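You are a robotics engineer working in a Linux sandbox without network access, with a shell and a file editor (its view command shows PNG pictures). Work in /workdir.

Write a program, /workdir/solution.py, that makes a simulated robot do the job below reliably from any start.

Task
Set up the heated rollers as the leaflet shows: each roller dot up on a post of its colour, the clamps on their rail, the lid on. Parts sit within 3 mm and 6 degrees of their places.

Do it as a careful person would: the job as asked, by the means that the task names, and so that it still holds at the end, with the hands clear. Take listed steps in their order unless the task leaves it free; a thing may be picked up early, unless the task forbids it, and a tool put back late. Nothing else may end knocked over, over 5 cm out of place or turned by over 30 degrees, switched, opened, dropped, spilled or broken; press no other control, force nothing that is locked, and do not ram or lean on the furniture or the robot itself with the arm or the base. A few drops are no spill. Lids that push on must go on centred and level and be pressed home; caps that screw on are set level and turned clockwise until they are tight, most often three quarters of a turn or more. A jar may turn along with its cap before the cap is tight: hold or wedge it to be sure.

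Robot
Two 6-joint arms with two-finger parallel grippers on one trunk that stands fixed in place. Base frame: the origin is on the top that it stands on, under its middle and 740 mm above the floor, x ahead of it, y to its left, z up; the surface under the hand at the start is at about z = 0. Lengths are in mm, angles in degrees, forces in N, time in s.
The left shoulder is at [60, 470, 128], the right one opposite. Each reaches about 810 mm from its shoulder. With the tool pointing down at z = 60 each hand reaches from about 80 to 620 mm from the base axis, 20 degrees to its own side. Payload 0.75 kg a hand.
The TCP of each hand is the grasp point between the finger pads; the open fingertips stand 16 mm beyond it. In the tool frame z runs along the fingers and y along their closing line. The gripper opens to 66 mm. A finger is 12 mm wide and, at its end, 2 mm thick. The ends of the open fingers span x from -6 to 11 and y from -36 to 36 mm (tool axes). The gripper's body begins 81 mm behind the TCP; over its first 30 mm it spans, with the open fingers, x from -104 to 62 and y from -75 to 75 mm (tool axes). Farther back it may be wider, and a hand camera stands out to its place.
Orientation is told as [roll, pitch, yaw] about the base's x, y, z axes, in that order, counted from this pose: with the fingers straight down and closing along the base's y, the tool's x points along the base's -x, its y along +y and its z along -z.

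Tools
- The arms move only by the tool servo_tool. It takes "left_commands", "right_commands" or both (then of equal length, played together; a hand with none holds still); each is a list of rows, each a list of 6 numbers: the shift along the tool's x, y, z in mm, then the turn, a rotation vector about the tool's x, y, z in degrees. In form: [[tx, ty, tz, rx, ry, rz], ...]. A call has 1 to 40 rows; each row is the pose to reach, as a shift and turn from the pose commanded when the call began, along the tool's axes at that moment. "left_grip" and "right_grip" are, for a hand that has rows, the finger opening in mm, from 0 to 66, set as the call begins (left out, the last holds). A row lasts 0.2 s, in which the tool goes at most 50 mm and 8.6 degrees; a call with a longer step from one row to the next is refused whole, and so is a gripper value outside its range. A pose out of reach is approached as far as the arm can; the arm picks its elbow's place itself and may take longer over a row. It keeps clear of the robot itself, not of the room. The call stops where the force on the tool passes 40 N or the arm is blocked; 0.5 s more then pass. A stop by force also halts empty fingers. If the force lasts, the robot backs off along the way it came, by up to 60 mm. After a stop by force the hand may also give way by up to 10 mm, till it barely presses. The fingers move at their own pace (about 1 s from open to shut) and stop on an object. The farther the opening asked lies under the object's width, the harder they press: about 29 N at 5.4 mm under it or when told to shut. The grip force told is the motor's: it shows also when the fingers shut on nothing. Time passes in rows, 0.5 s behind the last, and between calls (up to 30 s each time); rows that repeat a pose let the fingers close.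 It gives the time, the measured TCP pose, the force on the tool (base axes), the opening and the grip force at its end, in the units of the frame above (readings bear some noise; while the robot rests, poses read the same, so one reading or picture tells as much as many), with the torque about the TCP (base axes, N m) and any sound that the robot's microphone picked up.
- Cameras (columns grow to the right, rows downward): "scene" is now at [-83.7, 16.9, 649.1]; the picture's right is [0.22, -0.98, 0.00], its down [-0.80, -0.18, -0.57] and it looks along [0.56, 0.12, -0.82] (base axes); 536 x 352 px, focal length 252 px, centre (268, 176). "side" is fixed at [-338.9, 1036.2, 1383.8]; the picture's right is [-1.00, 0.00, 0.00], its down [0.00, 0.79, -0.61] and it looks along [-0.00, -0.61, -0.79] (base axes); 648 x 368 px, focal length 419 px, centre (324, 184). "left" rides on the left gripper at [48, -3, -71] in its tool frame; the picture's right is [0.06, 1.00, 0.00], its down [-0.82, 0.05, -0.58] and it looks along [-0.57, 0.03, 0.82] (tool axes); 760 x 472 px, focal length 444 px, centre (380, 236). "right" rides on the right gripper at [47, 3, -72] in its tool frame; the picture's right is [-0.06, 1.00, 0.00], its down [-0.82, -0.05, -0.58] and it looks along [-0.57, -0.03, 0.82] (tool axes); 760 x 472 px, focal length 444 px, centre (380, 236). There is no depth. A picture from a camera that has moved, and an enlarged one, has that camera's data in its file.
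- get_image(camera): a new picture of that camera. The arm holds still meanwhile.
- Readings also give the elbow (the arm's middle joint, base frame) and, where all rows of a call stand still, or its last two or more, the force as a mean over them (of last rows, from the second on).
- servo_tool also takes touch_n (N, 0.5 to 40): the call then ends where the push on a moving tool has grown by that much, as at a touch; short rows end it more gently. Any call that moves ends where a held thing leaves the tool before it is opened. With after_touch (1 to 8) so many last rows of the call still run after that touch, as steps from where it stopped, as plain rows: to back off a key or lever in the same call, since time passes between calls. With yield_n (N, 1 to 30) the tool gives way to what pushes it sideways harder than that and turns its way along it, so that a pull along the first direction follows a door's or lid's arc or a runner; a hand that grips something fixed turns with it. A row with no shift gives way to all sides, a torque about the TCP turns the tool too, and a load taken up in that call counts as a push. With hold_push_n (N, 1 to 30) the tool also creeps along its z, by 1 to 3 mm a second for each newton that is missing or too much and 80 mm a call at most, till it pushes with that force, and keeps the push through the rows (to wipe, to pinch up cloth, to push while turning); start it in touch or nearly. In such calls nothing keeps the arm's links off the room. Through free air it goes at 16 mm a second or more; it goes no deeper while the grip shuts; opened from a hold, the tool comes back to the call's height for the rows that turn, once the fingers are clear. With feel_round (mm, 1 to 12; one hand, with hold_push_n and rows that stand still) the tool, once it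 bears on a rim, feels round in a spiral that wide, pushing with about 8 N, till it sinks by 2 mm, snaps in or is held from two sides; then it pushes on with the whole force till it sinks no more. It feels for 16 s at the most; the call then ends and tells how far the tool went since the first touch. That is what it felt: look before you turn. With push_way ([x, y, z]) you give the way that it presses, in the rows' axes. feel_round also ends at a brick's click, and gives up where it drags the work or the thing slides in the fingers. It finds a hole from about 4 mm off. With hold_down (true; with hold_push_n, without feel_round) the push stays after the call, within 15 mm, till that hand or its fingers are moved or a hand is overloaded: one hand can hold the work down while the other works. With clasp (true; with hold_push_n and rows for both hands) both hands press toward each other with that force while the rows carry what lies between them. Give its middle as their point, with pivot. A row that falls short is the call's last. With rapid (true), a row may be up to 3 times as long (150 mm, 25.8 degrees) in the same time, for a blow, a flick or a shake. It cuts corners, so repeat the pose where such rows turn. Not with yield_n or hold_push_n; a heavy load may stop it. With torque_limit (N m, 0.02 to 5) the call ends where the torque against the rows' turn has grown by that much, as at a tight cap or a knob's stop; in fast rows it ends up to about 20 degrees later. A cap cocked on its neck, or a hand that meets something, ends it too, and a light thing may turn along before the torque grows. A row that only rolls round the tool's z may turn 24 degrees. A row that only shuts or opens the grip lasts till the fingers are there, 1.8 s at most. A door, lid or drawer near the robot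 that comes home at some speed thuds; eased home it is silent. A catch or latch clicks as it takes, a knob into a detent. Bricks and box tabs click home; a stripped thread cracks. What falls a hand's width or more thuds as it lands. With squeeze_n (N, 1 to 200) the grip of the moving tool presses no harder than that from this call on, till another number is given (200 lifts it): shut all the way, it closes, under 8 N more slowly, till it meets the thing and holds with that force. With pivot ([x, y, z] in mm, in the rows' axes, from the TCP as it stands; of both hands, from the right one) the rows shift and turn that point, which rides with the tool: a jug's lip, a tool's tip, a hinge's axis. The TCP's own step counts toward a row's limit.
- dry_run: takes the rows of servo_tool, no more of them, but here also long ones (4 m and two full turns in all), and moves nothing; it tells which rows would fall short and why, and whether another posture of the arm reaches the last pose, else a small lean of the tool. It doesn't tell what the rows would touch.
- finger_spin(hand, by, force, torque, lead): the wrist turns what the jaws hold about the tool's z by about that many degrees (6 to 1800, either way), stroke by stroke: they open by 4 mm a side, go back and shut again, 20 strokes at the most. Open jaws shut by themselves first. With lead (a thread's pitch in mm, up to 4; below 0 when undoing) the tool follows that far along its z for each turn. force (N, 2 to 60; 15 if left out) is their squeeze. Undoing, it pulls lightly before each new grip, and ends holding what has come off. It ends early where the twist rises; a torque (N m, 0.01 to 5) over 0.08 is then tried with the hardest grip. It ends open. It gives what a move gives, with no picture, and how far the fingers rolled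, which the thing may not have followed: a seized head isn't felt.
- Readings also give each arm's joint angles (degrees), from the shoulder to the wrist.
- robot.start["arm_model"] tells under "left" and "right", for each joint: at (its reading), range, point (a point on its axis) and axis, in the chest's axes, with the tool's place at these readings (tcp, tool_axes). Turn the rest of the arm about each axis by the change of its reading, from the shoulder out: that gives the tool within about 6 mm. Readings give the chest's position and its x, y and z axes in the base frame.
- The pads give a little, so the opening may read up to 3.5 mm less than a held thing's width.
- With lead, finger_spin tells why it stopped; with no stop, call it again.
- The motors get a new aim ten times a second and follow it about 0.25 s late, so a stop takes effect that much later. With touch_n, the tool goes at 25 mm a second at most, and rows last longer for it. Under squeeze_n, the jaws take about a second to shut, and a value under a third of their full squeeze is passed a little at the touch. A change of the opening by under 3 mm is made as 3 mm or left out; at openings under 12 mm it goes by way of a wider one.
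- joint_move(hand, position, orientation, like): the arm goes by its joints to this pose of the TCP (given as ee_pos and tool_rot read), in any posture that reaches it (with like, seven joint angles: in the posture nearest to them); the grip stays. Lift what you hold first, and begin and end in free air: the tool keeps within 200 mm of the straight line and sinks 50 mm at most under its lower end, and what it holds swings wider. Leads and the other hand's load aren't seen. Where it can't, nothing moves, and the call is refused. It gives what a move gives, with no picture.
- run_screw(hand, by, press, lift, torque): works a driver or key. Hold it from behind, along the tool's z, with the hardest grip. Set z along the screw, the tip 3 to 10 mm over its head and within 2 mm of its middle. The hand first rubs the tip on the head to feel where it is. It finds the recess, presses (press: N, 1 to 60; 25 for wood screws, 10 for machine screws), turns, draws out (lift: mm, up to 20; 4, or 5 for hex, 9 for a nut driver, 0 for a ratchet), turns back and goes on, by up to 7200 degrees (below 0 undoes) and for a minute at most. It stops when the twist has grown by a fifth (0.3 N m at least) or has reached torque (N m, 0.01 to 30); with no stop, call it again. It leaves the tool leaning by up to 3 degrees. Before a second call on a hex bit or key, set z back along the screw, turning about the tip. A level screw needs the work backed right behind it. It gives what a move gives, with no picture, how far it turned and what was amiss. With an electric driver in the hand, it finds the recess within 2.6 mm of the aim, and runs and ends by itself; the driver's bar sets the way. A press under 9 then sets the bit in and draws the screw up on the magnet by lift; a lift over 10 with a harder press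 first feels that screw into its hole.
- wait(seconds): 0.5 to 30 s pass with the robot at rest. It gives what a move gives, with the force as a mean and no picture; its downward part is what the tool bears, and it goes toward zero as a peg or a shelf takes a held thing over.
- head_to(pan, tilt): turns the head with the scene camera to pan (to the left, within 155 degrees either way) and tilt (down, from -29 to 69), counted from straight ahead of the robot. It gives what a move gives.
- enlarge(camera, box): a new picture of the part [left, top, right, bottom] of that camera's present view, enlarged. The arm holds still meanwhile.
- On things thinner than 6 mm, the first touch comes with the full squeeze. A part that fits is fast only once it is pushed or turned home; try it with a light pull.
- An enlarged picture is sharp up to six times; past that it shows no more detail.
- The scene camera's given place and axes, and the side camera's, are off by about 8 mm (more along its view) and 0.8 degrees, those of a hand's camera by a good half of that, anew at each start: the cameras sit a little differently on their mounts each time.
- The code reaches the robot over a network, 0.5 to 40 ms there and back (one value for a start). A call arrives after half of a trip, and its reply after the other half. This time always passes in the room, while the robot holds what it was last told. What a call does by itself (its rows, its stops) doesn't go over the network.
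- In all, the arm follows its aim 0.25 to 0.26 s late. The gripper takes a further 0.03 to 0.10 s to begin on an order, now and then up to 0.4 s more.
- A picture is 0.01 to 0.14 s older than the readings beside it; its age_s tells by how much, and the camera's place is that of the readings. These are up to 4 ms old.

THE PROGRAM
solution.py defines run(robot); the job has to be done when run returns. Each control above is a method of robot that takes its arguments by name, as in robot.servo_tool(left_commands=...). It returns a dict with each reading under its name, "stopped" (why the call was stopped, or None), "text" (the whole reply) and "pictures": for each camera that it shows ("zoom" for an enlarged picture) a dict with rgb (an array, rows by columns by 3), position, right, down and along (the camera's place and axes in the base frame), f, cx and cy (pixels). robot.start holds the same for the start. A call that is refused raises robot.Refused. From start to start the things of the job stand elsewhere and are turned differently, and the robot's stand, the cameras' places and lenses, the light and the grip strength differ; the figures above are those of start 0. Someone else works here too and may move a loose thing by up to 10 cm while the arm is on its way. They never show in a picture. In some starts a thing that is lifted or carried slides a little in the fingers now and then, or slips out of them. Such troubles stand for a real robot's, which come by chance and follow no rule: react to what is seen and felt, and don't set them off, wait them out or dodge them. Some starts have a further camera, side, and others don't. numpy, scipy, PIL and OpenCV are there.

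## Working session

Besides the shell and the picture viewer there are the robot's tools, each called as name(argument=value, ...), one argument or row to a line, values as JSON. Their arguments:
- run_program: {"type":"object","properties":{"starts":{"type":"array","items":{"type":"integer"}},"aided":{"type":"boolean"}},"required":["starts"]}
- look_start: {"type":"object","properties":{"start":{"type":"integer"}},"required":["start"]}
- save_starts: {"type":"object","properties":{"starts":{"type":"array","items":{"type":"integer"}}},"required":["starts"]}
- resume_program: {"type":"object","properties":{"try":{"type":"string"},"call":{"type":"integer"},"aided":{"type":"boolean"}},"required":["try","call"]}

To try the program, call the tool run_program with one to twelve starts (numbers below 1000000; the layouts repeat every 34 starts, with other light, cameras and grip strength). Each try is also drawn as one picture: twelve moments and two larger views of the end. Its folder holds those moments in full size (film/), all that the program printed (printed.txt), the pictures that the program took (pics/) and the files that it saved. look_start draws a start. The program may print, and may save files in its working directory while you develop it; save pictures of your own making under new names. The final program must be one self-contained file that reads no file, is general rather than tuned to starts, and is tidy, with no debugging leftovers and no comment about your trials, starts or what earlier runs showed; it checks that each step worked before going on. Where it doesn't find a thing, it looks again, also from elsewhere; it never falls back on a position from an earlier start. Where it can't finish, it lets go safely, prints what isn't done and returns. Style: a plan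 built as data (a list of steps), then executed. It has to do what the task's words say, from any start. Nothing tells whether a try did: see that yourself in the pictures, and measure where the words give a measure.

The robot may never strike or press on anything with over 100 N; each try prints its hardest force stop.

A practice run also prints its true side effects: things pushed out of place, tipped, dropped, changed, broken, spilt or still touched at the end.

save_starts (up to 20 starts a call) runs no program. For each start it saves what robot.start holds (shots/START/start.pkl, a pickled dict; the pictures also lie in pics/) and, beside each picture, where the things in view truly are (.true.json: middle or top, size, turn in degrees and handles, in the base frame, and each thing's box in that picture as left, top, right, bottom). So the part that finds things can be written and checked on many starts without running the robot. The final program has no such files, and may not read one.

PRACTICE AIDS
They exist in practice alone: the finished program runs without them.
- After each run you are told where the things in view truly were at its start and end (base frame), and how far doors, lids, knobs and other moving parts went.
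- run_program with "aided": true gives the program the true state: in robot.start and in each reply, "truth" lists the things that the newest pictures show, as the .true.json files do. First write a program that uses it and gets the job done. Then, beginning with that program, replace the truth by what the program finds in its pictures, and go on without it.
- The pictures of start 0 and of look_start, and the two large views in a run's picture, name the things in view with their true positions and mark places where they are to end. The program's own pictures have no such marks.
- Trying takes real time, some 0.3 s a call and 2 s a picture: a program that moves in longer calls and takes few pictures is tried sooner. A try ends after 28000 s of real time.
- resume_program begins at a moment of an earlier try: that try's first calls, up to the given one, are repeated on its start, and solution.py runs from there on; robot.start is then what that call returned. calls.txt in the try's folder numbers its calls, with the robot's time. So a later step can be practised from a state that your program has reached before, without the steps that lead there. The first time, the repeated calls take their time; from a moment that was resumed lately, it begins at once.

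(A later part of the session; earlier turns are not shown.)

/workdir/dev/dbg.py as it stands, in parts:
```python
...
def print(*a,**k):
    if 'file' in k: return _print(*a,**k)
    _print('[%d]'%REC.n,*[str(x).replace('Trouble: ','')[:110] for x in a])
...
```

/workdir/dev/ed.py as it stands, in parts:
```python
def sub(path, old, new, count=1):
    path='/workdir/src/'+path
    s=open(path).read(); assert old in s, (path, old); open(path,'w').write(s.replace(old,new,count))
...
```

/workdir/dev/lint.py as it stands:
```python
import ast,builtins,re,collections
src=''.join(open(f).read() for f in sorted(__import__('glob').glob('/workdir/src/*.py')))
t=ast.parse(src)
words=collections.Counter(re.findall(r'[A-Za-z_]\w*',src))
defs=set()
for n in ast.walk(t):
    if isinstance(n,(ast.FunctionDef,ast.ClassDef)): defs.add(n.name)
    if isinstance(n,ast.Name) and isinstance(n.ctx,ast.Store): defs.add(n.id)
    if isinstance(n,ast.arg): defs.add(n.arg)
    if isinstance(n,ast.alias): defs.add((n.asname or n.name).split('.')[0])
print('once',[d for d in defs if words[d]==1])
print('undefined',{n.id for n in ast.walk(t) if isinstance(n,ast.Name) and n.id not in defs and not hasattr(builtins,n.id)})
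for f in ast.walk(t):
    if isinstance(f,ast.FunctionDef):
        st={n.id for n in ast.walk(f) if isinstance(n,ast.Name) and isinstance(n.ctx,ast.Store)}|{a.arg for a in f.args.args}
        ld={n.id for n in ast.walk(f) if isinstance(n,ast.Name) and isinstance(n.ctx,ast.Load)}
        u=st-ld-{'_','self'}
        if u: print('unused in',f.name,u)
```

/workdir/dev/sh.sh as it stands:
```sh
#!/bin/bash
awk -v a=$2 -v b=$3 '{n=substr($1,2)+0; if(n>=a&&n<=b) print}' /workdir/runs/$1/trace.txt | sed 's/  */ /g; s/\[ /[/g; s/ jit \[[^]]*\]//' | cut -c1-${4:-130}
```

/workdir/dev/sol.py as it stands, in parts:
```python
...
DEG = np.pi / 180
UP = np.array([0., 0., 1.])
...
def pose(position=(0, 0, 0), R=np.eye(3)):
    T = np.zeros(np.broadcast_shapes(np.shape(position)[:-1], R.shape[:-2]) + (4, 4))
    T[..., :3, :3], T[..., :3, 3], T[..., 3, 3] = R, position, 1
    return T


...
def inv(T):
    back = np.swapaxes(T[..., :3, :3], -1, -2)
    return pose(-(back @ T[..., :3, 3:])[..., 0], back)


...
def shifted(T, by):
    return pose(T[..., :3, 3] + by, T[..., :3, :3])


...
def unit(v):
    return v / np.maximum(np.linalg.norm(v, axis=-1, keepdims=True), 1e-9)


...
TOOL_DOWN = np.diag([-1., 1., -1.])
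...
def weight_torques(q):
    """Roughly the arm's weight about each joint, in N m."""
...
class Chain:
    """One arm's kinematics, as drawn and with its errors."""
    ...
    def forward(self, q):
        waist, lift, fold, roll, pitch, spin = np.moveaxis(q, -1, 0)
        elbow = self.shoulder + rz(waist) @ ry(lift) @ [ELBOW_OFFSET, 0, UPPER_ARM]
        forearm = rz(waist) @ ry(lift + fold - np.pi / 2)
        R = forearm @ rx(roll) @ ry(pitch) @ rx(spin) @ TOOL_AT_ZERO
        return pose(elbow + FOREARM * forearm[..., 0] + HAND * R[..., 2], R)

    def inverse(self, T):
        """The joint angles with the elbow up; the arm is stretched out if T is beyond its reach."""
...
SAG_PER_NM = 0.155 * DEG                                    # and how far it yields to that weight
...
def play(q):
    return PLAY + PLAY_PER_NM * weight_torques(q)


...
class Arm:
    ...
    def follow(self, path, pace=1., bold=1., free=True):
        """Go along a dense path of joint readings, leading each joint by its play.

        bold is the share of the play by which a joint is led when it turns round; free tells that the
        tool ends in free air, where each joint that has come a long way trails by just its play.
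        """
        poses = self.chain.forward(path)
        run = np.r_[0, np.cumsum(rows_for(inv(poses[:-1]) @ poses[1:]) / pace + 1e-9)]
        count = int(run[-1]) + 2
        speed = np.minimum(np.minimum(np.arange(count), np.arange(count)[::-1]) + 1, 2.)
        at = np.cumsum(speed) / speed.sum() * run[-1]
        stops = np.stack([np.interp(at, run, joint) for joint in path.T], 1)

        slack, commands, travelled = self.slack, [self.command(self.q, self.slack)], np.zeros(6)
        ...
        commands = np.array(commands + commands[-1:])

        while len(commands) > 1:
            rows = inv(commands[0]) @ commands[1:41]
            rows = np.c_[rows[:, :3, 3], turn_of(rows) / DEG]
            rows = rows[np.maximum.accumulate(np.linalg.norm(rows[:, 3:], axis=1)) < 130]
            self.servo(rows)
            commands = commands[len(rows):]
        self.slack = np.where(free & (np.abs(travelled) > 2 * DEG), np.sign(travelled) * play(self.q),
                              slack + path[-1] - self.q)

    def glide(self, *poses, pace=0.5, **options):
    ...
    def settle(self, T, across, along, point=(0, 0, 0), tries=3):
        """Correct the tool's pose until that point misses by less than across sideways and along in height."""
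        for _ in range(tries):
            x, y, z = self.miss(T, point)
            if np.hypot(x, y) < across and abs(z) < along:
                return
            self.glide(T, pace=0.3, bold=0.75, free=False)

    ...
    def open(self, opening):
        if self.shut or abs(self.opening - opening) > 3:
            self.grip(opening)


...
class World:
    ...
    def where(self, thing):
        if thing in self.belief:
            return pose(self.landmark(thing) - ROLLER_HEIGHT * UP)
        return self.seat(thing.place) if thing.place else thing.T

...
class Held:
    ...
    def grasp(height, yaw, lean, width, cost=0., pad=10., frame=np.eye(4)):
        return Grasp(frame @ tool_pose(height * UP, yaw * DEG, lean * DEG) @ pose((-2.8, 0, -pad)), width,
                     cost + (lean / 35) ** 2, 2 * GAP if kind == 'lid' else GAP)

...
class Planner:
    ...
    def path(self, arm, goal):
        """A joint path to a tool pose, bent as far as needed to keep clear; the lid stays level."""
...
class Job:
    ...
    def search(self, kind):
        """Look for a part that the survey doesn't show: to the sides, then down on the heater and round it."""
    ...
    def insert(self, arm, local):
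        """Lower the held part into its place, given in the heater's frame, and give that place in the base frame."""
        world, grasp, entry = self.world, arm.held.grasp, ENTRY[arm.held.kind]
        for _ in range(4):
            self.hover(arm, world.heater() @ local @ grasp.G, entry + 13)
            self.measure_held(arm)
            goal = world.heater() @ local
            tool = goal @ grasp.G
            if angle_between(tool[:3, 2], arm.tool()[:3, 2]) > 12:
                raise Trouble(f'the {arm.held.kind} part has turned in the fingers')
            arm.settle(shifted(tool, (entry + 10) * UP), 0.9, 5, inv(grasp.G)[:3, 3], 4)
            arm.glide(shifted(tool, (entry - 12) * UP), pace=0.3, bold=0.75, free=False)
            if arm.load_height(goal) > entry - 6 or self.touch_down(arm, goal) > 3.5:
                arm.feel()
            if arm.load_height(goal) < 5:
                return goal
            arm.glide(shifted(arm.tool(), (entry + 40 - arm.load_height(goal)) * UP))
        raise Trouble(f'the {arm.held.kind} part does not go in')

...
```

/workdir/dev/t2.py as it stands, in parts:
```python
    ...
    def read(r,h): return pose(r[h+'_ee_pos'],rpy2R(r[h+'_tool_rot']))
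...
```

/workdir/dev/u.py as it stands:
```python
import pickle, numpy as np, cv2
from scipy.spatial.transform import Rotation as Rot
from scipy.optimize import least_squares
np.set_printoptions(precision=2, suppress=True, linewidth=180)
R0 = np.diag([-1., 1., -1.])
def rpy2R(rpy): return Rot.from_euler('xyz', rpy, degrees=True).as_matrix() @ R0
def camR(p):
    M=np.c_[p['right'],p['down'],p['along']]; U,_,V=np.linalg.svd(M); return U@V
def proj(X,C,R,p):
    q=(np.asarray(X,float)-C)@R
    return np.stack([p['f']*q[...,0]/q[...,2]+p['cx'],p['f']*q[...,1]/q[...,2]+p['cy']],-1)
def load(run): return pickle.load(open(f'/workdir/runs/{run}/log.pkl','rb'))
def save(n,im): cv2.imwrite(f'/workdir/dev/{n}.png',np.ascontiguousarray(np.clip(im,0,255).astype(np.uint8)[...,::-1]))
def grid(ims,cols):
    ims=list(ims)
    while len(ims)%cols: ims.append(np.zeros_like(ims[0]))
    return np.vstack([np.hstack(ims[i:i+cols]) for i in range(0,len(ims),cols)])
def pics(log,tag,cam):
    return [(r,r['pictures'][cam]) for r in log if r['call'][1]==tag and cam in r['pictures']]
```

```bash
cd /workdir && sh dev/sh.sh 029_start46 352 450 112 | grep -v "cover\|PATH"
```

```text
[352 553s] travel r [379.5 3.1 177.8] lean 20 q [55. 31. 57. 0. 73. -8.] miss [1.9 1.1 3.2]
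[353 553s] look r marks 4 found 4 heater 4 res 0.0/0.1 H [298. 75.2 -18.1]
[353 553s] fit clamp agree 74 d [0.7 -0.3 -0. ] [0.1 -0.1 0.5] at [407. 55.4 67.1]
[353 553s] PICK ('clamp', 109.0, 46.5) r at [100.6 -235.2 2. ] lean 30 w 3.0
[354 557s] travel r [100.6 -189.5 111.4] lean 30 q [84. 10. 105. -4. 95. -8.] miss [-1.1 2.3 0.8]
[355 557s] look r marks 0 found 0 heater 0 res 0.0/0.0 H [298. 75.2 -18.1]
[355 557s] fit clamp agree 114 d [0.1 -0.2 -0.1] [-0.2 -0.3 3.3] at [101.6 -235.5 20.8]
[355 557s] fit clamp agree 113 d [1. -0.3 -0.1] [-0.2 -0.4 3.3] at [101.6 -235.5 20.8]
[355 557s] PICK ('clamp', 109.0, 46.5) r at [101.7 -235.5 1.9] lean 30 w 3.0
[356 559s] glide r z64 miss [0.3 0.4 0.3] rot [-0. -0.1 -0.2] F [0.3 1.4 2.1]
[358 561s] glide r z46 miss [0. 0. -0.6] rot [-0. -0.1 -0.4] F [-0.3 1. 1.8]
[359 562s] grip 0 -> 2.2 30.9
[360 564s] glide r z125 miss [0.2 -0.5 0.1] rot [0.1 -0. -0.3] F [0.5 -0.3 -2.7]
[360 564s] PUT ('clamp', 109.0, 46.5) home [412.8 75.5 91.5] lean 30
[362 574s] travel r [391. 8.9 241.5] lean 30 q [52. 27. 53. 9. 72. 156.] miss [0.8 -1.4 1.8]
[363 574s] look r marks 8 found 8 heater 8 res 0.0/0.1 H [298.1 75.2 -18.1]
[363 574s] fit clamp agree 64 d [-0.8 0. -0.9] [-0.3 -1. 0.6] at [395.1 17.9 218. ]
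[364 578s] glide r z123 miss [-0.1 -1.1 -1.8] rot [-0.1 0.2 -0.6] F [0.8 0.7 1.4]
[365 578s] look r marks 1 found 1 heater 1 res 0.0/0.0 H [298.1 75.2 -18.1]
[365 578s] fit clamp agree 71 d [0.1 0.3 -0.2] [-0.1 0.2 0. ] at [416.2 84.1 96.1]
[366 580s] glide r z120 miss [1.4 -0.4 0.8] rot [-0.2 -0.2 -0. ] F [-5.1 -7.5 -0.8]
[367 581s] glide r z120 miss [0.3 0.1 1.8] rot [-0.2 -0.3 0. ] F [2.3 1.8 -0.4]
[368 582s] glide r z98 miss [2.7 3. 11.7] rot [1.6 -0.7 -0.1] F [2.5 1.6 9.2]
[369 599s] FEEL ['ch: [-2.1, -0.8, -1.0]'] [412.8 77. 109. ] F [0. -0.1 6.2]
[370 600s] glide r z150 miss [-2.6 -3. -15.8] rot [-2. 1.2 0.5] F [-4.3 -6.7 -1.9]
[371 602s] glide r z123 miss [0.4 -0.7 -12.4] rot [-0.9 0.3 0.3] F [0.8 1.4 2.3]
[372 602s] look r marks 1 found 1 heater 1 res 0.0/0.0 H [298.1 75.2 -18.1]
[372 602s] fit clamp agree 76 d [-0. 0.1 0. ] [-0.1 3.5 -0.6] at [416.4 85.4 85.9]
[373 604s] glide r z121 miss [2.2 -1. -8.1] rot [-0.6 0.1 -0.1] F [-4.3 -6.8 -0.4]
[374 605s] glide r z121 miss [0.3 -0.3 -1.9] rot [-0.6 0.3 -0. ] F [-3.1 -5.7 -1.5]
[375 606s] glide r z99 miss [1.8 3.5 11.8] rot [1.4 -1.1 0.1] F [3.9 3.4 7.4]
[376 623s] FEEL ['ch: [-1.6, -5.1, -1.6]'] [412.5 73.9 108.8] F [-1.2 -1.9 6.8]
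[377 624s] glide r z150 miss [-5.3 0.8 -16. ] rot [-1.6 0.9 0.7] F [-5.1 -6.9 -1.4]
[378 626s] glide r z124 miss [-4.2 1.4 -7. ] rot [-0.9 0.4 0.6] F [1.5 3.8 1.5]
[379 626s] look r marks 1 found 1 heater 1 res 0.0/0.0 H [298.1 75.2 -18.1]
[379 626s] fit clamp agree 84 d [0.1 0. 1.7] [-0. 1.8 -0. ] at [411.5 86.9 92.6]
[380 627s] glide r z119 miss [-2.2 0.8 -9.4] rot [-0.6 0.3 0.4] F [-5. -8.5 0.5]
[381 628s] glide r z119 miss [0.5 0.8 -1.5] rot [-0.4 -0. 0.1] F [-4.5 -5. -2.5]
[382 630s] glide r z97 miss [3.1 2.3 12.9] rot [1.4 -0.6 -0.2] F [3.4 4.5 7.4]
[383 647s] FEEL ['ch: [-2.0, -4.7, -1.9]'] [413.6 73.1 108.2] F [3.1 5.3 6.7]
[384 648s] glide r z148 miss [-1.5 -4.7 -17.1] rot [-2.4 0.9 0.2] F [-4.6 -6.5 -1.3]
[385 650s] glide r z122 miss [2.2 -2.6 -9.1] rot [-0.6 0.2 -0.5] F [4.1 6.4 1.4]
[386 650s] look r marks 1 found 1 heater 1 res 0.0/0.0 H [298.1 75.2 -18.1]
[386 650s] fit clamp agree 94 d [-0. 0. -1.1] [-0.1 4.2 -0.1] at [418.6 83.7 88.5]
[387 651s] glide r z120 miss [2.1 -2.3 5. ] rot [0.6 -1.1 -0.4] F [-0.1 0.7 0.9]
[388 652s] glide r z120 miss [-0.6 -2.1 -9.6] rot [-0.6 0.1 -0.2] F [2.7 2.2 1.6]
[389 654s] glide r z120 miss [-5. -5.4 -9.9] rot [-0.7 0.7 -0. ] F [3.6 6.3 0.2]
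[390 655s] glide r z120 miss [-9. -15.9 -2.8] rot [0.4 -0.8 -0.5] F [8.5 13.5 0.4]
[391 656s] glide r z98 miss [-14.2 -31.7 11.6] rot [1.7 -3. 1.3] F [8.5 11.7 7.8]
[392 673s] FEEL ['uch: [-1.7, -4.5, 0.1]'] [396.9 40.2 110.2] F [-0.7 -3.2 7.4]
[393 675s] glide r z150 miss [-1.5 -1.9 -20.2] rot [-2.2 1.5 0.2] F [-4.1 -7.3 -1.9]
[393 675s] TROUBLE the clamp part does not go in
[394 676s] glide r z180 miss [-2.4 2.2 -19. ] rot [-1.2 1.1 -0.4] F [-2.8 -3.2 -0.8]
[403 684s] fit lid agree 127 d [-3.1 1.9 0. ] [-0. -0.1 -2.8] at [329.4 467.5 52.5]
[403 684s] SURVEY H [298.2 75.2 -18.2] missing {} scene [-1.5 0.9 4.7 0.1 -0.2 0.3] [('lid', array([329.4, 467.5
[403 684s] PUT ('clamp', 109.0, 46.5) table [155.5 -41.2 44.5] lean 21
[404 691s] travel r [168.1 -62.8 94.5] lean 21 q [81. 27. 81. -14. 91. -40.] miss [0.5 -0.7 -2. ]
[405 691s] look r marks 0 found 0 heater 0 res 0.0/0.0 H [298.2 75.2 -18.2]
[405 691s] SLIP (38, 8) first 139
[405 691s] fit clamp agree 177 d [-1.6 -0.4 -2.5] [1.2 39.6 -0. ] at [178.4 -81. 72.5]
[406 696s] glide r z64 miss [-0.3 -2.2 1.1] rot [-0.2 0.2 0.1] F [-0.4 0.5 2.3]
[407 697s] glide r z47 miss [0.9 0.6 0.4] rot [0.1 0.1 -0.1] F [-0.3 -0.4 3.5]
[408 698s] grip 15.0 -> 15.4 0.1
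[409 699s] glide r z94 miss [0.5 0.9 0.2] rot [0.1 -0.2 -0.1] F [0.1 -0.5 -3.1]
[409 699s] PICK ('clamp', 109.0, 46.5) l at [160. -50. -0.] lean 0 w 3.0
[411 708s] travel l [275.1 121.1 305.4] lean 0 q [-58. 13. 59. -1. 109. 32.] miss [1.1 0.5 -5.6]
[412 708s] look l marks 13 found 12 heater 12 res 0.1/0.3 H [297.1 75.6 -18. ]
[413 711s] travel l [183.1 136.5 280.3] lean 20 q [-78. -10. 93. 13. 83. -50.] miss [-0. 0.4 1.2]
[414 711s] look l marks 11 found 10 heater 10 res 0.1/0.2 H [298. 75.3 -18.1]
[415 715s] travel l [291.7 105.5 306.9] lean 20 q [-48. 15. 56. -22. 105. -101.] miss [0.1 0. 1. ]
[416 715s] look l marks 11 found 11 heater 11 res 0.1/0.2 H [299.2 75.2 -18.2]
[418 723s] travel l [321.5 106.9 217.2] lean 20 q [-45. 20. 67. -22. 97. 100.] miss [-0.8 -0.2 -0.4]
[419 723s] look l marks 10 found 10 heater 10 res 0.1/0.2 H [299.2 75.2 -18.2]
[420 726s] travel l [211. 96.2 298.7] lean 30 q [-81. -1. 82. 25. 85. 113.] miss [0. -0.6 2. ]
[421 726s] look l marks 10 found 10 heater 10 res 0.1/0.2 H [299.2 75.1 -18.2]
[423 733s] travel l [149.6 -35.9 143.6] lean 0 q [-80. 32. 58. -2. 88. -37.] miss [0.9 0.5 1.2]
[424 734s] grip 15.0 -> 14.6 0.1
[425 734s] look l marks 0 found 0 heater 0 res 0.0/0.0 H [299.2 75.1 -18.2]
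[425 734s] fit clamp agree 101 d [-0.3 0.1 0.5] [0.6 -0.2 -5.9] at [160.6 -50.7 21.4]
[425 734s] fit clamp agree 99 d [0.8 -0.9 1.9] [0.6 -0.4 0.1] at [160.8 -50.9 20.8]
[425 734s] PICK ('clamp', 109.0, 46.5) l at [160.7 -50.5 2.5] lean 1 w 3.0
[426 737s] glide l z66 miss [0.3 0.6 -0.8] rot [0.1 -0.1 0.4] F [-0.3 -1. 1.3]
[427 737s] TROUBLE a clamp part has gone from before the fingers
[428 739s] glide l z152 miss [0. 1.6 -2.1] rot [0.2 -0. 0.2] F [-2.2 6.7 -2.1]
[437 745s] fit lid agree 122 d [-3. 1.7 0. ] [-0. -0. -2.8] at [330.9 467.5 52.5]
[437 745s] SURVEY H [299.2 75.2 -18.3] missing {} scene [-1.9 0.1 5.1 0.1 -0.1 0.3] [('clamp', array([66.1, -74.
[437 745s] PICK ('clamp', 109.0, 46.5) r at [66.1 -74.6 2. ] lean 30 w 3.0
[438 750s] travel r [84.7 -116.4 111.4] lean 30 q [76. -9. 129. 27. 41. 121.] miss [0.5 -0.1 0.7]
[439 750s] look r marks 0 found 0 heater 0 res 0.0/0.0 H [299.2 75.2 -18.3]
[439 750s] fit clamp agree 105 d [0.2 0.5 -0.7] [0.1 1.6 0.4] at [65.7 -75.3 20.2]
[439 750s] fit clamp agree 102 d [-0.6 -0.7 -1. ] [0.8 0.1 0.4] at [65.5 -75.3 19.9]
[439 750s] PICK ('clamp', 109.0, 46.5) r at [65.2 -75.3 1.4] lean 31 w 3.0
[440 753s] glide r z64 miss [1.1 -0.1 -1.4] rot [0.2 -0.2 -0.2] F [-0.4 1.3 1.6]
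[442 754s] glide r z46 miss [0.6 -0. -0.4] rot [-0.4 -0. -0.4] F [-0.5 -0.2 1.9]
[443 755s] grip 0 -> 2.2 30.6
[444 757s] glide r z125 miss [0.3 -0.1 -0.6] rot [-0.5 -0. 0. ] F [0.8 -0.1 -2.5]
[444 757s] PUT ('clamp', 109.0, 46.5) table [154.5 -90.5 44. ] lean 30
[446 767s] travel r [179.5 -133.8 94. ] lean 30 q [80. 19. 95. -19. 91. -38.] miss [-1.2 1.4 0.7]
[447 767s] look r marks 0 found 0 heater 0 res 0.0/0.0 H [299.2 75.2 -18.3]
[447 767s] fit clamp agree 83 d [-0.7 0. -1.2] [0. -0.9 0.6] at [184. -142.2 68.3]
[448 770s] glide r z61 miss [0.9 -0.4 0.3] rot [0.4 -0.1 0.1] F [0.4 1.3 1.9]
[449 771s] glide r z45 miss [-0. -2.2 0.4] rot [-0.4 0.2 0.3] F [-0.2 0.9 6.4]
[450 772s] grip 15.0 -> 15.2 0.1
```

```bash
cd /workdir/dev && cat > r3.py <<'E'
from sol import *
import glob,pickle,re
np.set_printoptions(precision=1, suppress=True, linewidth=200)
for d in sorted(glob.glob('/workdir/runs/02[2-9]*')):
    try: log=pickle.load(open(d+'/log.pkl','rb'))[0]
    except Exception: continue
    T=open(d+'/trace.txt').read().split('\n')
    for i,l in enumerate(T):
        if 'FEEL' in l or 'slipped out' in l or 'was stopped' in l:
            n=int(l[1:].split()[0]); name,k,r=log[n-1]
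            arm='left' if 'left_commands' in k else 'right'
            ch=Chain((60,470 if arm=='left' else -470,128))
            R=Rotation.from_euler('xyz',r[arm+'_tool_rot'],degrees=True).as_matrix()
            q=ch.inverse(pose(r[arm+'_ee_pos'],R@TOOL_DOWN))
            sag=ch.forward(q+SAG_PER_NM*weight_torques(q))[:3,3]-ch.forward(q)[:3,3]
            nxt=next((m for m in T[i+1:i+12] if 'glide' in m or 'travel' in m),'')
            print(d.split('/')[-1][:12],n,'measured one' in str(r['stopped']),'sag',sag,'next',re.search(r'miss (\[.*?\])',nxt)[1] if nxt else '',str(r['stopped'])[-150:-45][:70])
E
python r3.py | cut -c1-170; python v.py 029_start46 45 363 365 372 379
```

```text
025_start1 408 False sag [ -1.6  -2.3 -16.9] next [  8.3  -9.9 -11.6] 
025_start1 417 True sag [ -1.7  -2.6 -16.9] next [ 0.3  0.3 -1.6] stopped in row 10 (right hand): it sank and bears again, or is held fr
025_start1 437 True sag [ -1.7  -2.6 -17.8] next [-0.6 -0.1 -3.1] stopped in row 10 (right hand): it sank and bears again, or is held fr
025_start12 196 True sag [ -0.5  -2.4 -14.8] next [ 0.2 -0.4 -1.8] stopped in row 10 (right hand): it sank and bears again, or is held fr
025_start12 333 True sag [ -2.   -2.7 -16.5] next [ 0.5 -0.4 -3.9] stopped in row 10 (right hand): it sank and bears again, or is held fr
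025_start12 356 True sag [ -2.1  -2.8 -17.3] next [-0.5 -0.3 -4.6] stopped in row 10 (right hand): it sank and bears again, or is held fr
025_start12 378 True sag [ -1.9  -2.7 -18.7] next [ -0.8   0.3 -10.2] stopped in row 10 (right hand): it sank and bears again, or is held fr
025_start14 266 True sag [-2.1 -0.8 -3.5] next [-1.4 -1.7 -2.9] stopped in row 4 (right hand): the arm was blocked (upper arm on somet
025_start14 311 True sag [ -2.1  -2.6 -14. ] next [-0.5  0.3 -3.7] stopped in row 10 (right hand): it sank and bears again, or is held fr
025_start14 372 True sag [ -2.2  -2.8 -16.2] next [ 0.   1.  -2.8] stopped in row 10 (right hand): it sank and bears again, or is held fr
025_start15 107 True sag [ -1.   -2.8 -16.5] next [-0.  -0.5 -4.1] stopped in row 10 (right hand): it sank and bears again, or is held fr
025_start15 130 True sag [ -1.5  -2.3 -12.2] next [-0.4 -0.9 -3.3] stopped in row 10 (right hand): it sank and bears again, or is held fr
025_start15 301 True sag [ -1.2  -1.8 -18.5] next [-0.2 -0.6 -7.3] stopped in row 10 (right hand): it sank and bears again, or is held fr
025_start17 214 True sag [ -0.7  -2.  -19.4] next [-0.1 -0.6 -0.9] stopped in row 10 (right hand): it sank and bears again, or is held fr
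025_start17 328 True sag [ -1.8  -2.9 -10.8] next [-0.9 -0.1 -3.1] stopped in row 9 (right hand): it sank and bears again, or is held fro
025_start17 348 False sag [ -1.7  -2.5 -11.6] next [  6.8 -11.3  -9.1] 
025_start17 357 False sag [ -1.9  -2.4 -11.6] next [-3.  -4.1 -9.8] 
025_start17 367 False sag [ -1.9  -2.9 -11.4] next [ -4.6  -8.4 -17.5] 
025_start7 42 True sag [ -1.   -3.  -15.8] next [-0.1  0.8 -5.3] stopped in row 10 (right hand): it sank and bears again, or is held fr
025_start7 236 True sag [ -2.    2.5 -10.8] next [-0.2  0.3 -2.2] stopped in row 10 (left hand): it sank and bears again, or is held fro
025_start7 336 True sag [ -1.4  -2.9 -16.8] next [-1.6 -0.  -5.9] stopped in row 10 (right hand): it sank and bears again, or is held fr
026_start37 59 False sag [ -1.1  -2.7 -13.7] next [  1.7   4.2 -13.5] 
026_start37 77 True sag [ -1.   -1.8 -15. ] next [-0.4  0.5 -2.7] stopped in row 10 (right hand): it sank and bears again, or is held fr
026_start37 83 True sag [ -1.4  -2.7 -14.6] next [-0.2 -0.4 -5.3] stopped in row 10 (right hand): it sank and bears again, or is held fr
026_start38 251 False sag [ -0.8  -2.8 -14.6] next [ -1.2   0.9 -12.4] 
026_start38 289 True sag [ -1.   -2.7 -16.5] next [ 0.4 -0.4 -7.8] stopped in row 10 (right hand): it sank and bears again, or is held fr
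026_start38 308 True sag [ -0.8  -2.1 -17.8] next [ 0.4 -0.9 -1.5] stopped in row 10 (right hand): it sank and bears again, or is held fr
026_start38 463 True sag [-2.8  2.2 -9.1] next [-0.2 -0.4 -1.5] stopped in row 10 (left hand): it sank and bears again, or is held fro
026_start39 504 True sag [-1.3  0.3 -6.1] next [-0.   2.2 -1.3] stopped in row 7 (left hand): the held thing left the too
026_start39 524 True sag [-0.9  0.2 -6. ] next [-0.7  0.1 -1.8] stopped in row 7 (left hand): the held thing left the too
026_start42 231 True sag [-1.6  2.7 -8.4] next [-0.3  1.7 -2.7] stopped in row 10 (left hand): it sank and bears again, or is held fro
026_start43 46 True sag [ -1.1  -2.3 -10.6] next [ 0.2  0.3 -2.4] stopped in row 10 (right hand): it sank and bears again, or is held fr
026_start43 291 True sag [ -1.4  -2.9 -16.3] next [ 0.4 -0.5 -5. ] stopped in row 10 (right hand): it sank and bears again, or is held fr
026_start43 484 False sag [-1.7  2.6 -7.6] next [-5.4  2.3 -7.1] 
026_start45 161 True sag [ -0.9  -2.2 -15.1] next [-0.  -0.9 -1.8] stopped in row 10 (right hand): it sank and bears again, or is held fr
026_start45 316 True sag [ -0.5  -3.3 -15.1] next [-0.2 -0.3 -4.2] stopped in row 10 (right hand): it sank and bears again, or is held fr
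026_start45 350 False sag [ -0.4  -2.3 -13.8] next [  0.1   1.  -10.5] 
026_start47 80 True sag [ -1.3  -1.8 -11.8] next [-0.3 -0.5 -5. ] stopped in row 10 (right hand): it sank and bears again, or is held fr
026_start47 98 True sag [-2.2 -0.8 -9.2] next [0.7 1.5 1.5] stopped in row 7 (right hand): the held thing left the too
026_start48 255 True sag [ -1.4  -2.6 -11.8] next [-0.1 -0.8 -2.9] stopped in row 10 (right hand): it sank and bears again, or is held fr
026_start48 300 False sag [ -1.8  -2.2 -14.3] next [ -0.6  -3.5 -11.7] 
026_start48 307 True sag [ -1.9  -2.6 -14.3] next [-0.6 -0.7 -5.3] stopped in row 10 (right hand): it sank and bears again, or is held fr
026_start48 324 True sag [ -2.   -2.4 -14.9] next [-0.6 -0.4 -3.4] stopped in row 10 (right hand): it sank and bears again, or is held fr
026_start48 329 True sag [ -2.2  -2.7 -14.7] next [-0.7  0.2 -4.2] stopped in row 10 (right hand): it sank and bears again, or is held fr
026_start48 350 True sag [ -2.1  -2.7 -15.9] next [-0.2 -0.2 -4.1] stopped in row 10 (right hand): it sank and bears again, or is held fr
026_start48 370 False sag [ -2.   -2.5 -16.4] next [ -4.1   0.6 -18.7] 
026_start48 379 False sag [ -1.7  -2.4 -16.9] next [  1.    0.4 -15.8] 
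026_start48 388 True sag [ -1.7  -2.5 -17.2] next [-0.5  1.1 -4. ] stopped in row 10 (right hand): it sank and bears again, or is held fr
026_start52 116 True sag [ -0.7  -2.6 -15. ] next [ 0.2 -0.1 -4.4] stopped in row 10 (right hand): it sank and bears again, or is held fr
029_start35 58 True sag [ -1.1  -3.1 -19. ] next [ 0.2 -0.8 -4.9] stopped in row 10 (right hand): it sank and bears again, or is held fr
029_start35 311 False sag [ -1.5  -2.2 -16.2] next [ -5.3   3.8 -16.4] 
029_start35 328 True sag [ -1.9  -2.9 -15.2] next [-0.6 -0.4 -3. ] stopped in row 10 (right hand): it sank and bears again, or is held fr
029_start35 347 True sag [ -1.8  -2.8 -16.6] next [-0.6 -0.3 -4.5] stopped in row 10 (right hand): it sank and bears again, or is held fr
029_start35 388 True sag [ -1.8  -2.7 -18.8] next [ 0.  -0.7 -4.3] stopped in row 10 (right hand): it sank and bears again, or is held fr
029_start36 122 False sag [ -1.4  -2.8 -16.1] next [-17.6   8.7 -17.8] 
029_start36 162 True sag [ -0.7  -2.9 -19. ] next [ 0.   0.7 -8.5] stopped in row 10 (right hand): it sank and bears again, or is held fr
029_start40 352 True sag [ -1.1  -3.1 -11.3] next [-0.4 -1.4 -3.5] stopped in row 10 (right hand): it sank and bears again, or is held fr
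029_start41 172 True sag [ -1.1  -2.7 -15.2] next [-0.  -0.6 -1.7] stopped in row 10 (right hand): it sank and bears again, or is held fr
029_start41 262 True sag [ -1.5   1.5 -11.5] next [-0.4  0.6 -1.5] stopped in row 10 (left hand): it sank and bears again, or is held fro
029_start41 292 True sag [ -1.2  -2.7 -14.2] next [-1.   0.6 -3.2] stopped in row 10 (right hand): it sank and bears again, or is held fr
029_start41 315 True sag [ -1.3  -2.9 -15.4] next [ 0.3  0.  -1.5] stopped in row 10 (right hand): it sank and bears again, or is held fr
029_start44 93 True sag [-1.6 -1.4 -9.7] next [-0.7  0.1 -2. ] stopped in row 5 (right hand): the held thing left the too
029_start44 166 True sag [ -0.8  -2.1 -14.6] next [ 0.2 -0.9 -2.7] stopped in row 10 (right hand): it sank and bears again, or is held fr
029_start46 83 True sag [ -1.3  -2.8 -18.1] next [ 0.   0.4 -2.6] stopped in row 10 (right hand): it sank and bears again, or is held fr
029_start46 237 True sag [ -1.2  -2.8 -14.6] next [-0.9 -0.7 -4. ] stopped in row 10 (right hand): it sank and bears again, or is held fr
029_start46 299 True sag [ -1.9  -2.7 -15.2] next [-0.4 -0.7 -4.7] stopped in row 10 (right hand): it sank and bears again, or is held fr
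029_start46 317 False sag [ -1.7  -2.3 -16.8] next [  1.3  -0.5 -18.2] 
029_start46 349 True sag [ -2.   -2.7 -17.3] next [-0.3 -1.4 -4.4] stopped in row 10 (right hand): it sank and bears again, or is held fr
029_start46 369 False sag [ -1.7  -2.4 -18.8] next [ -2.6  -3.  -15.8] 
029_start46 376 False sag [ -1.6  -2.3 -18.8] next [ -5.3   0.8 -16. ] 
029_start46 383 False sag [ -1.6  -2.3 -18.9] next [ -1.5  -4.7 -17.1] 
029_start46 392 False sag [ -1.7  -2.4 -17. ] next [ -1.5  -1.9 -20.2] 
029_start49 497 True sag [-2.4  2.4 -7.9] next [-0.3  0.4 -1.8] stopped in row 10 (left hand): it sank and bears again, or is held fro
029_start51 99 True sag [ -1.2  -1.9 -16.7] next [-0.1 -0.1 -1.7] stopped in row 10 (right hand): it sank and bears again, or is held fr
029_start51 127 True sag [ -1.4  -1.9 -14.8] next [ 0.   0.4 -0.5] stopped in row 10 (right hand): it sank and bears again, or is held fr
029_start51 258 True sag [ -1.   -2.9 -17.1] next [-0.8  0.8 -3.5] stopped in row 10 (right hand): it sank and bears again, or is held fr
029_start51 317 True sag [ -1.1  -2.1 -13.1] next [ 0.1  0.1 -1.2] stopped in row 10 (right hand): it sank and bears again, or is held fr
029_start51 377 True sag [ -1.7  -2.5 -11.5] next [ 0.5 -0.1 -2.8] stopped in row 10 (right hand): it sank and bears again, or is held fr
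029_start53 96 True sag [ -1.3  -2.7 -17.5] next [-1.5 -0.5 -5.4] stopped in row 10 (right hand): it sank and bears again, or is held fr
029_start53 119 True sag [ -0.9  -2.4 -11.6] next [ 1.3 -2.  -0.9] stopped in row 10 (right hand): it sank and bears again, or is held fr
029_start53 459 True sag [ -2.5   2.3 -11.4] next [-0.  -0.1 -2.5] stopped in row 10 (left hand): it sank and bears again, or is held fro
029_start70 387 True sag [ -1.6  -2.9 -13.3] next [ 0.3 -0.6 -3. ] stopped in row 10 (right hand): it sank and bears again, or is held fr
029_start70 407 True sag [ -1.5  -2.9 -14. ] next [-0.3 -1.  -3.9] stopped in row 10 (right hand): it sank and bears again, or is held fr
029_start70 428 True sag [ -1.6  -2.8 -15. ] next [ 1.   0.2 -1.7] stopped in row 10 (right hand): it sank and bears again, or is held fr
```

View /workdir/dev/g.png

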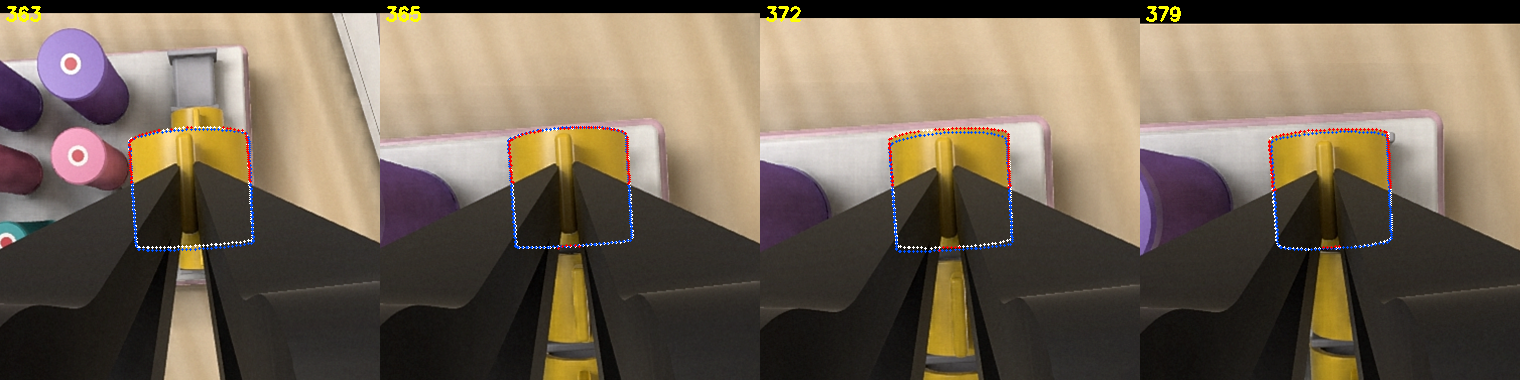

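```bash
cd /workdir/dev && cat > r4.py <<'E'
from sol import *
import glob,pickle,re,collections
np.set_printoptions(precision=1, suppress=True, linewidth=200)
num=lambda s:np.array([float(x) for x in re.findall(r'-?\d+\.?\d*',s)])
rows=[]
for d in sorted(glob.glob('/workdir/runs/02[5-9]*')):
    try: log=pickle.load(open(d+'/log.pkl','rb'))[0]
    except Exception: continue
    T=open(d+'/trace.txt').read().split('\n')
    i=0
    while i<len(T):
        l=T[i]
        if ' PUT ' in l and 'home' in l and 'lid' not in l:
            kind=re.search(r"\('(\w+)",l)[1]; lean=int(l.split()[-1]); j=i+1; ev=[]; looks=0
            while j<len(T) and not re.search(r'grip [1-9]|TROUBLE',T[j]): ev.append(T[j]); j+=1
            feels=[k for k,e in enumerate(ev) if 'FEEL' in e]
            g=[e for e in (ev[:feels[0]] if feels else ev) if 'glide' in e]
            if g:
                n=int(g[-1][1:].split()[0]); name,k,r=log[n-1]; arm='left' if 'left_commands' in k else 'right'
                R=Rotation.from_euler('xyz',r[arm+'_tool_rot'],degrees=True).as_matrix()@TOOL_DOWN
                side=unit(R[:,1]*(1,1,0)); fwd=np.cross(side,UP)
                F=np.array([fwd,side,UP])
                sh=np.array([60,470 if arm=='left' else -470,0]); rad=unit((np.array(r[arm+'_ee_pos'])-sh)*(1,1,0)); Q=np.array([rad,np.cross(UP,rad),UP])
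                miss=num(re.search(r'miss (\[.*?\])',g[-1])[1])
                ok=None; dl=np.zeros(3)
                if feels:
                    ok='sank' in ev[feels[0]]; m=re.search(r'\[(-?[\d.]+, -?[\d.]+, -?[\d.]+)\]',ev[feels[0]]); dl=num(m[1]) if m else dl
                last=num(re.search(r'miss (\[.*?\])',[e for e in ev if 'glide' in e][-1])[1])
                rows.append((d.split('/')[-1],n,kind,lean,len(feels),ok,F@miss,F@(miss+dl),Q@miss,Q@(miss+dl),np.linalg.norm((np.array(r[arm+'_ee_pos'])-sh)[:2])))
            i=j
        else: i+=1
for kind in ('purple','pink','teal','clamp'):
    rr=[r for r in rows if r[2]==kind]
    print(kind,len(rr),'feel',sum(r[4]>0 for r in rr),'failed first feel',sum(r[5] is False for r in rr))
    for lo,hi in ((0,5),(5,22),(22,60)):
        s=[r for r in rr if lo<=r[3]<hi]
        if s:
            a=np.array([r[6] for r in s if not r[4]]); 
            print('  lean',lo,len(s),'feel',sum(r[4]>0 for r in s),'clean end miss',a.mean(0),a.std(0))
for r in rows:
    if r[2]=='clamp' and r[4]: print(r[0][:12],r[1],r[3],r[4],r[5],'blocked',r[6],'after',r[7],'rad',r[8][:2],r[9][:2],int(r[10]))
E
python r4.py
```

```text
purple 117 feel 13 failed first feel 2
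  lean 0 34 feel 2 clean end miss [-0.  -0.   0.5] [0.4 0.3 0.9]
  lean 5 41 feel 8 clean end miss [-0.   0.1  1. ] [0.5 0.3 0.8]
  lean 22 42 feel 3 clean end miss [0.1 0.  0.9] [0.5 0.4 0.8]
pink 116 feel 8 failed first feel 0
  lean 0 32 feel 4 clean end miss [-0.1  0.1  0.7] [0.4 0.3 0.8]
  lean 5 56 feel 3 clean end miss [0.  0.  0.6] [0.5 0.4 0.8]
  lean 22 28 feel 1 clean end miss [ 0.1 -0.   1.1] [0.5 0.3 1. ]
teal 145 feel 15 failed first feel 1
  lean 0 39 feel 2 clean end miss [-0.1 -0.   0.9] [0.6 0.3 0.6]
  lean 5 72 feel 7 clean end miss [0.  0.  0.5] [0.5 0.4 1.3]
  lean 22 34 feel 6 clean end miss [-0.   0.1  0.6] [0.4 0.3 0.7]
clamp 121 feel 32 failed first feel 9
  lean 0 52 feel 7 clean end miss [ 0.1 -0.1  1. ] [0.6 0.4 0.4]
  lean 5 54 feel 16 clean end miss [ 0.1 -0.   1.1] [0.5 0.3 0.7]
  lean 22 15 feel 9 clean end miss [-0.2 -0.3  0.8] [0.4 0.4 0.7]
025_start1 407 20 2 False blocked [ 2.1 -0.4 13. ] after [ 0.2 -9.8  9.3] rad [2.1 0. ] [ 2.  -9.6] 604
025_start1 436 30 1 True blocked [ 0.6  1.2 12.2] after [-0.9  2.1  5.7] rad [0.4 1.3] [-1.3  1.9] 631
025_start12 332 20 1 True blocked [ 3.6  0.3 12.9] after [-2.  -1.4 -4.9] rad [3.3 1.4] [-1.4 -2. ] 599
025_start12 355 30 1 True blocked [ 3.7 -2.4 12.6] after [-3.8 -0.4 -5.1] rad [ 4.3 -1.1] [-3.5 -1.5] 626
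025_start12 377 31 1 True blocked [-3.4  2.9 12. ] after [ 2.1  0.1 -4.5] rad [ 4.1 -1.7] [-1.9 -0.7] 649
025_start14 310 10 1 True blocked [-0.5 -1.  11.7] after [-0.7  0.4 -5.2] rad [ 0.3 -1. ] [-0.8 -0.1] 537
025_start14 371 30 1 True blocked [ 0.9 -0.6 11.5] after [ 0.8  0.1 -4.9] rad [-1.1 -0.1] [-0.6 -0.6] 595
025_start17 327 0 1 True blocked [-0.1  2.3 12.1] after [-0.8 -0.9 -4.2] rad [1.9 1.4] [-1.2  0.2] 464
025_start17 347 0 2 False blocked [-0.8  4.4 10.6] after [ 0.9 -0.2 10.6] rad [3.1 3.2] [ 0.3 -0.9] 483
026_start38 462 20 1 True blocked [0.9 5.6 9.6] after [-0.1 -1.2 -6.1] rad [4.1 4. ] [-0.8 -0.9] 437
026_start43 483 0 1 False blocked [ 4.2 -1.4  8. ] after [7.3 0.4 4.6] rad [3.4 2.8] [3.6 6.4] 377
026_start45 315 10 1 True blocked [ 1.5 -3.9  9.6] after [-1.1  0.7 -1.5] rad [ 2.3 -3.4] [-1.2  0.5] 567
026_start45 349 10 1 False blocked [ 0.3 -0.4 11.2] after [ 5.  -1.   6.8] rad [ 0.4 -0.3] [5.1 0.3] 512
026_start48 299 10 2 False blocked [ 2.4 -2.3 12.8] after [ 2.4 -0.6 10.8] rad [ 3.3 -0.1] [2.1 1.1] 542
026_start48 323 20 2 True blocked [-0.3 -2.3 11.8] after [-1.  -1.9  6. ] rad [ 1.3 -1.9] [ 0.5 -2.1] 560
026_start48 349 20 1 True blocked [-1.  -0.8 12. ] after [-1.7  0.3 -5.4] rad [-0.3 -1.2] [-1.5 -0.8] 582
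026_start48 369 30 3 False blocked [-3.4  1.9 12.3] after [1.6 5.2 7. ] rad [3.9 0.5] [ 1.8 -5.1] 602
029_start35 310 10 1 False blocked [ 1.1 -8.1 13.9] after [  6.3 -10.   10.3] rad [ 2.7 -7.7] [ 8.3 -8.4] 577
029_start35 327 22 1 True blocked [ 0.3 -3.8 11.7] after [-0.8 -0.5 -4.6] rad [ 1.  -3.6] [-0.6 -0.7] 575
029_start35 346 20 1 True blocked [ 0.2 -0.  13.1] after [-2.1  0.2 -5. ] rad [0.2 0. ] [-2.1 -0.3] 602
029_start35 387 40 1 True blocked [ 1.9  0.9 12. ] after [ 0.   1.3 -5.3] rad [1.7 1.3] [-0.2  1.3] 658
029_start40 351 0 1 True blocked [1.2 2.4 6.5] after [-1.3  0.8 -4.9] rad [1.  2.5] [-1.4  0.6] 476
029_start46 298 10 1 True blocked [ 2.4 -1.1 12.5] after [-3.8  0.3 -4.9] rad [ 2.6 -0.2] [-3.7 -1. ] 570
029_start46 316 20 1 False blocked [ 5.2 -0.9 12. ] after [ 7.1 -4.1 11.9] rad [5.3 0.8] [ 8.  -1.6] 599
029_start46 348 30 1 True blocked [-0.3 -0.4 11.4] after [-1.1 -0.6 -5.9] rad [-0.2 -0.5] [-0.8 -0.9] 620
029_start46 368 30 4 False blocked [-3.6  1.8 11.7] after [-2.3 -0.  10.7] rad [ 4.  -0.6] [2.2 0.7] 649
029_start49 496 0 1 True blocked [0.2 1.4 6.5] after [-0.1  0.5 -5.4] rad [-1.  1.] [-0.5  0.2] 387
029_start51 376 0 1 True blocked [ 2.1 -1.1 11.9] after [-3.4 -1.6  5.6] rad [ 0.3 -2.4] [-3.3  1.8] 480
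029_start53 458 10 1 True blocked [ 2.3  0.8 11.1] after [ 1.6  0.2 -6.2] rad [2.4 0.3] [ 1.6 -0.2] 484
029_start70 386 0 1 True blocked [ 1.6  2.  12.5] after [-2.6 -2.5 -4.7] rad [ 2.6 -0.2] [-3.6  0.7] 524
029_start70 406 10 1 True blocked [ 1.7  4.4 12.6] after [-3.4 -1.8 -5. ] rad [4.5 1.3] [-3.4  1.7] 544
029_start70 427 10 1 True blocked [ 1.9  2.3 12.7] after [-3.  -2.2 -4.7] rad [ 3.  -0.1] [-3.6  1. ] 563
```

```bash
cd /workdir && python - <<'E'
import sys; sys.path.insert(0,'dev')
from ed import *
sub('30_arm.py','''        self.slack = np.where(free & (np.abs(travelled) > 2 * DEG), np.sign(travelled) * play(self.q),
                              slack + path[-1] - self.q)
''','''        self.slack = slack + path[-1] - self.q
        if free:
            most = play(self.q)
            self.slack = np.where(np.abs(travelled) > 2 * DEG, np.sign(travelled) * most, self.slack.clip(-most, most))
''')
sub('30_arm.py','''        bold is the share of the play by which a joint is led when it turns round; free tells that the
        tool ends in free air, where each joint that has come a long way trails by just its play.
''','''        bold is the share of the play by which a joint is led when it turns round; free tells that the tool
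        ends in free air, where no joint trails by more than its play, and one that has come far by just that.
''')
sub('60_job.py','''            arm.settle(shifted(tool, (entry + 10) * UP), 0.9, 5, inv(grasp.G)[:3, 3], 4)
''','''            over, foot = shifted(tool, (entry + 10) * UP), inv(grasp.G)[:3, 3]
            arm.settle(over, 0.9, 5, foot, 4)
            if np.linalg.norm(arm.miss(over, foot)[:2]) > 3.5:
                continue
''')
E
grep -n "def weight_torques" -A8 src/20_model.py | head -12; python - <<'E'
import sys; sys.path.insert(0,'/workdir/dev')
from sol import *
q=np.stack(np.meshgrid(0,np.arange(-60,90,10),np.arange(25,170,10),0,np.arange(10,130,20),0),-1).reshape(-1,6)*DEG
p=play(q); print((p/DEG).min(0), q[p[:,1].argmin()]/DEG)
E
./build.sh dev/dbg.py; python dev/lint.py; cd dev; python l3.py '029_*'
```

```text
19:def weight_torques(q):
20-    """Roughly the arm's weight about each joint, in N m."""
21-    _, lift, fold, roll, pitch, _ = np.moveaxis(q, -1, 0)
22-    slope = lift + fold - np.pi / 2
23-    elbow = 3.5 * np.cos(slope) + 0.66 * (np.cos(slope) * np.cos(pitch) - np.sin(slope) * np.sin(pitch) * np.cos(roll))
24-    torques = np.zeros(np.shape(q))
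25-    torques[..., 1], torques[..., 2] = elbow + 5.7 * np.sin(lift + 0.2), elbow
26-    return torques
27-
[ 0.27       -0.0151183   0.12766954  0.05        0.12        0.23      ] [  0. -60.  25.   0.  10.   0.]
once ['__getitem__', '__contains__']
undefined {'trouble', 'refusal'}
```

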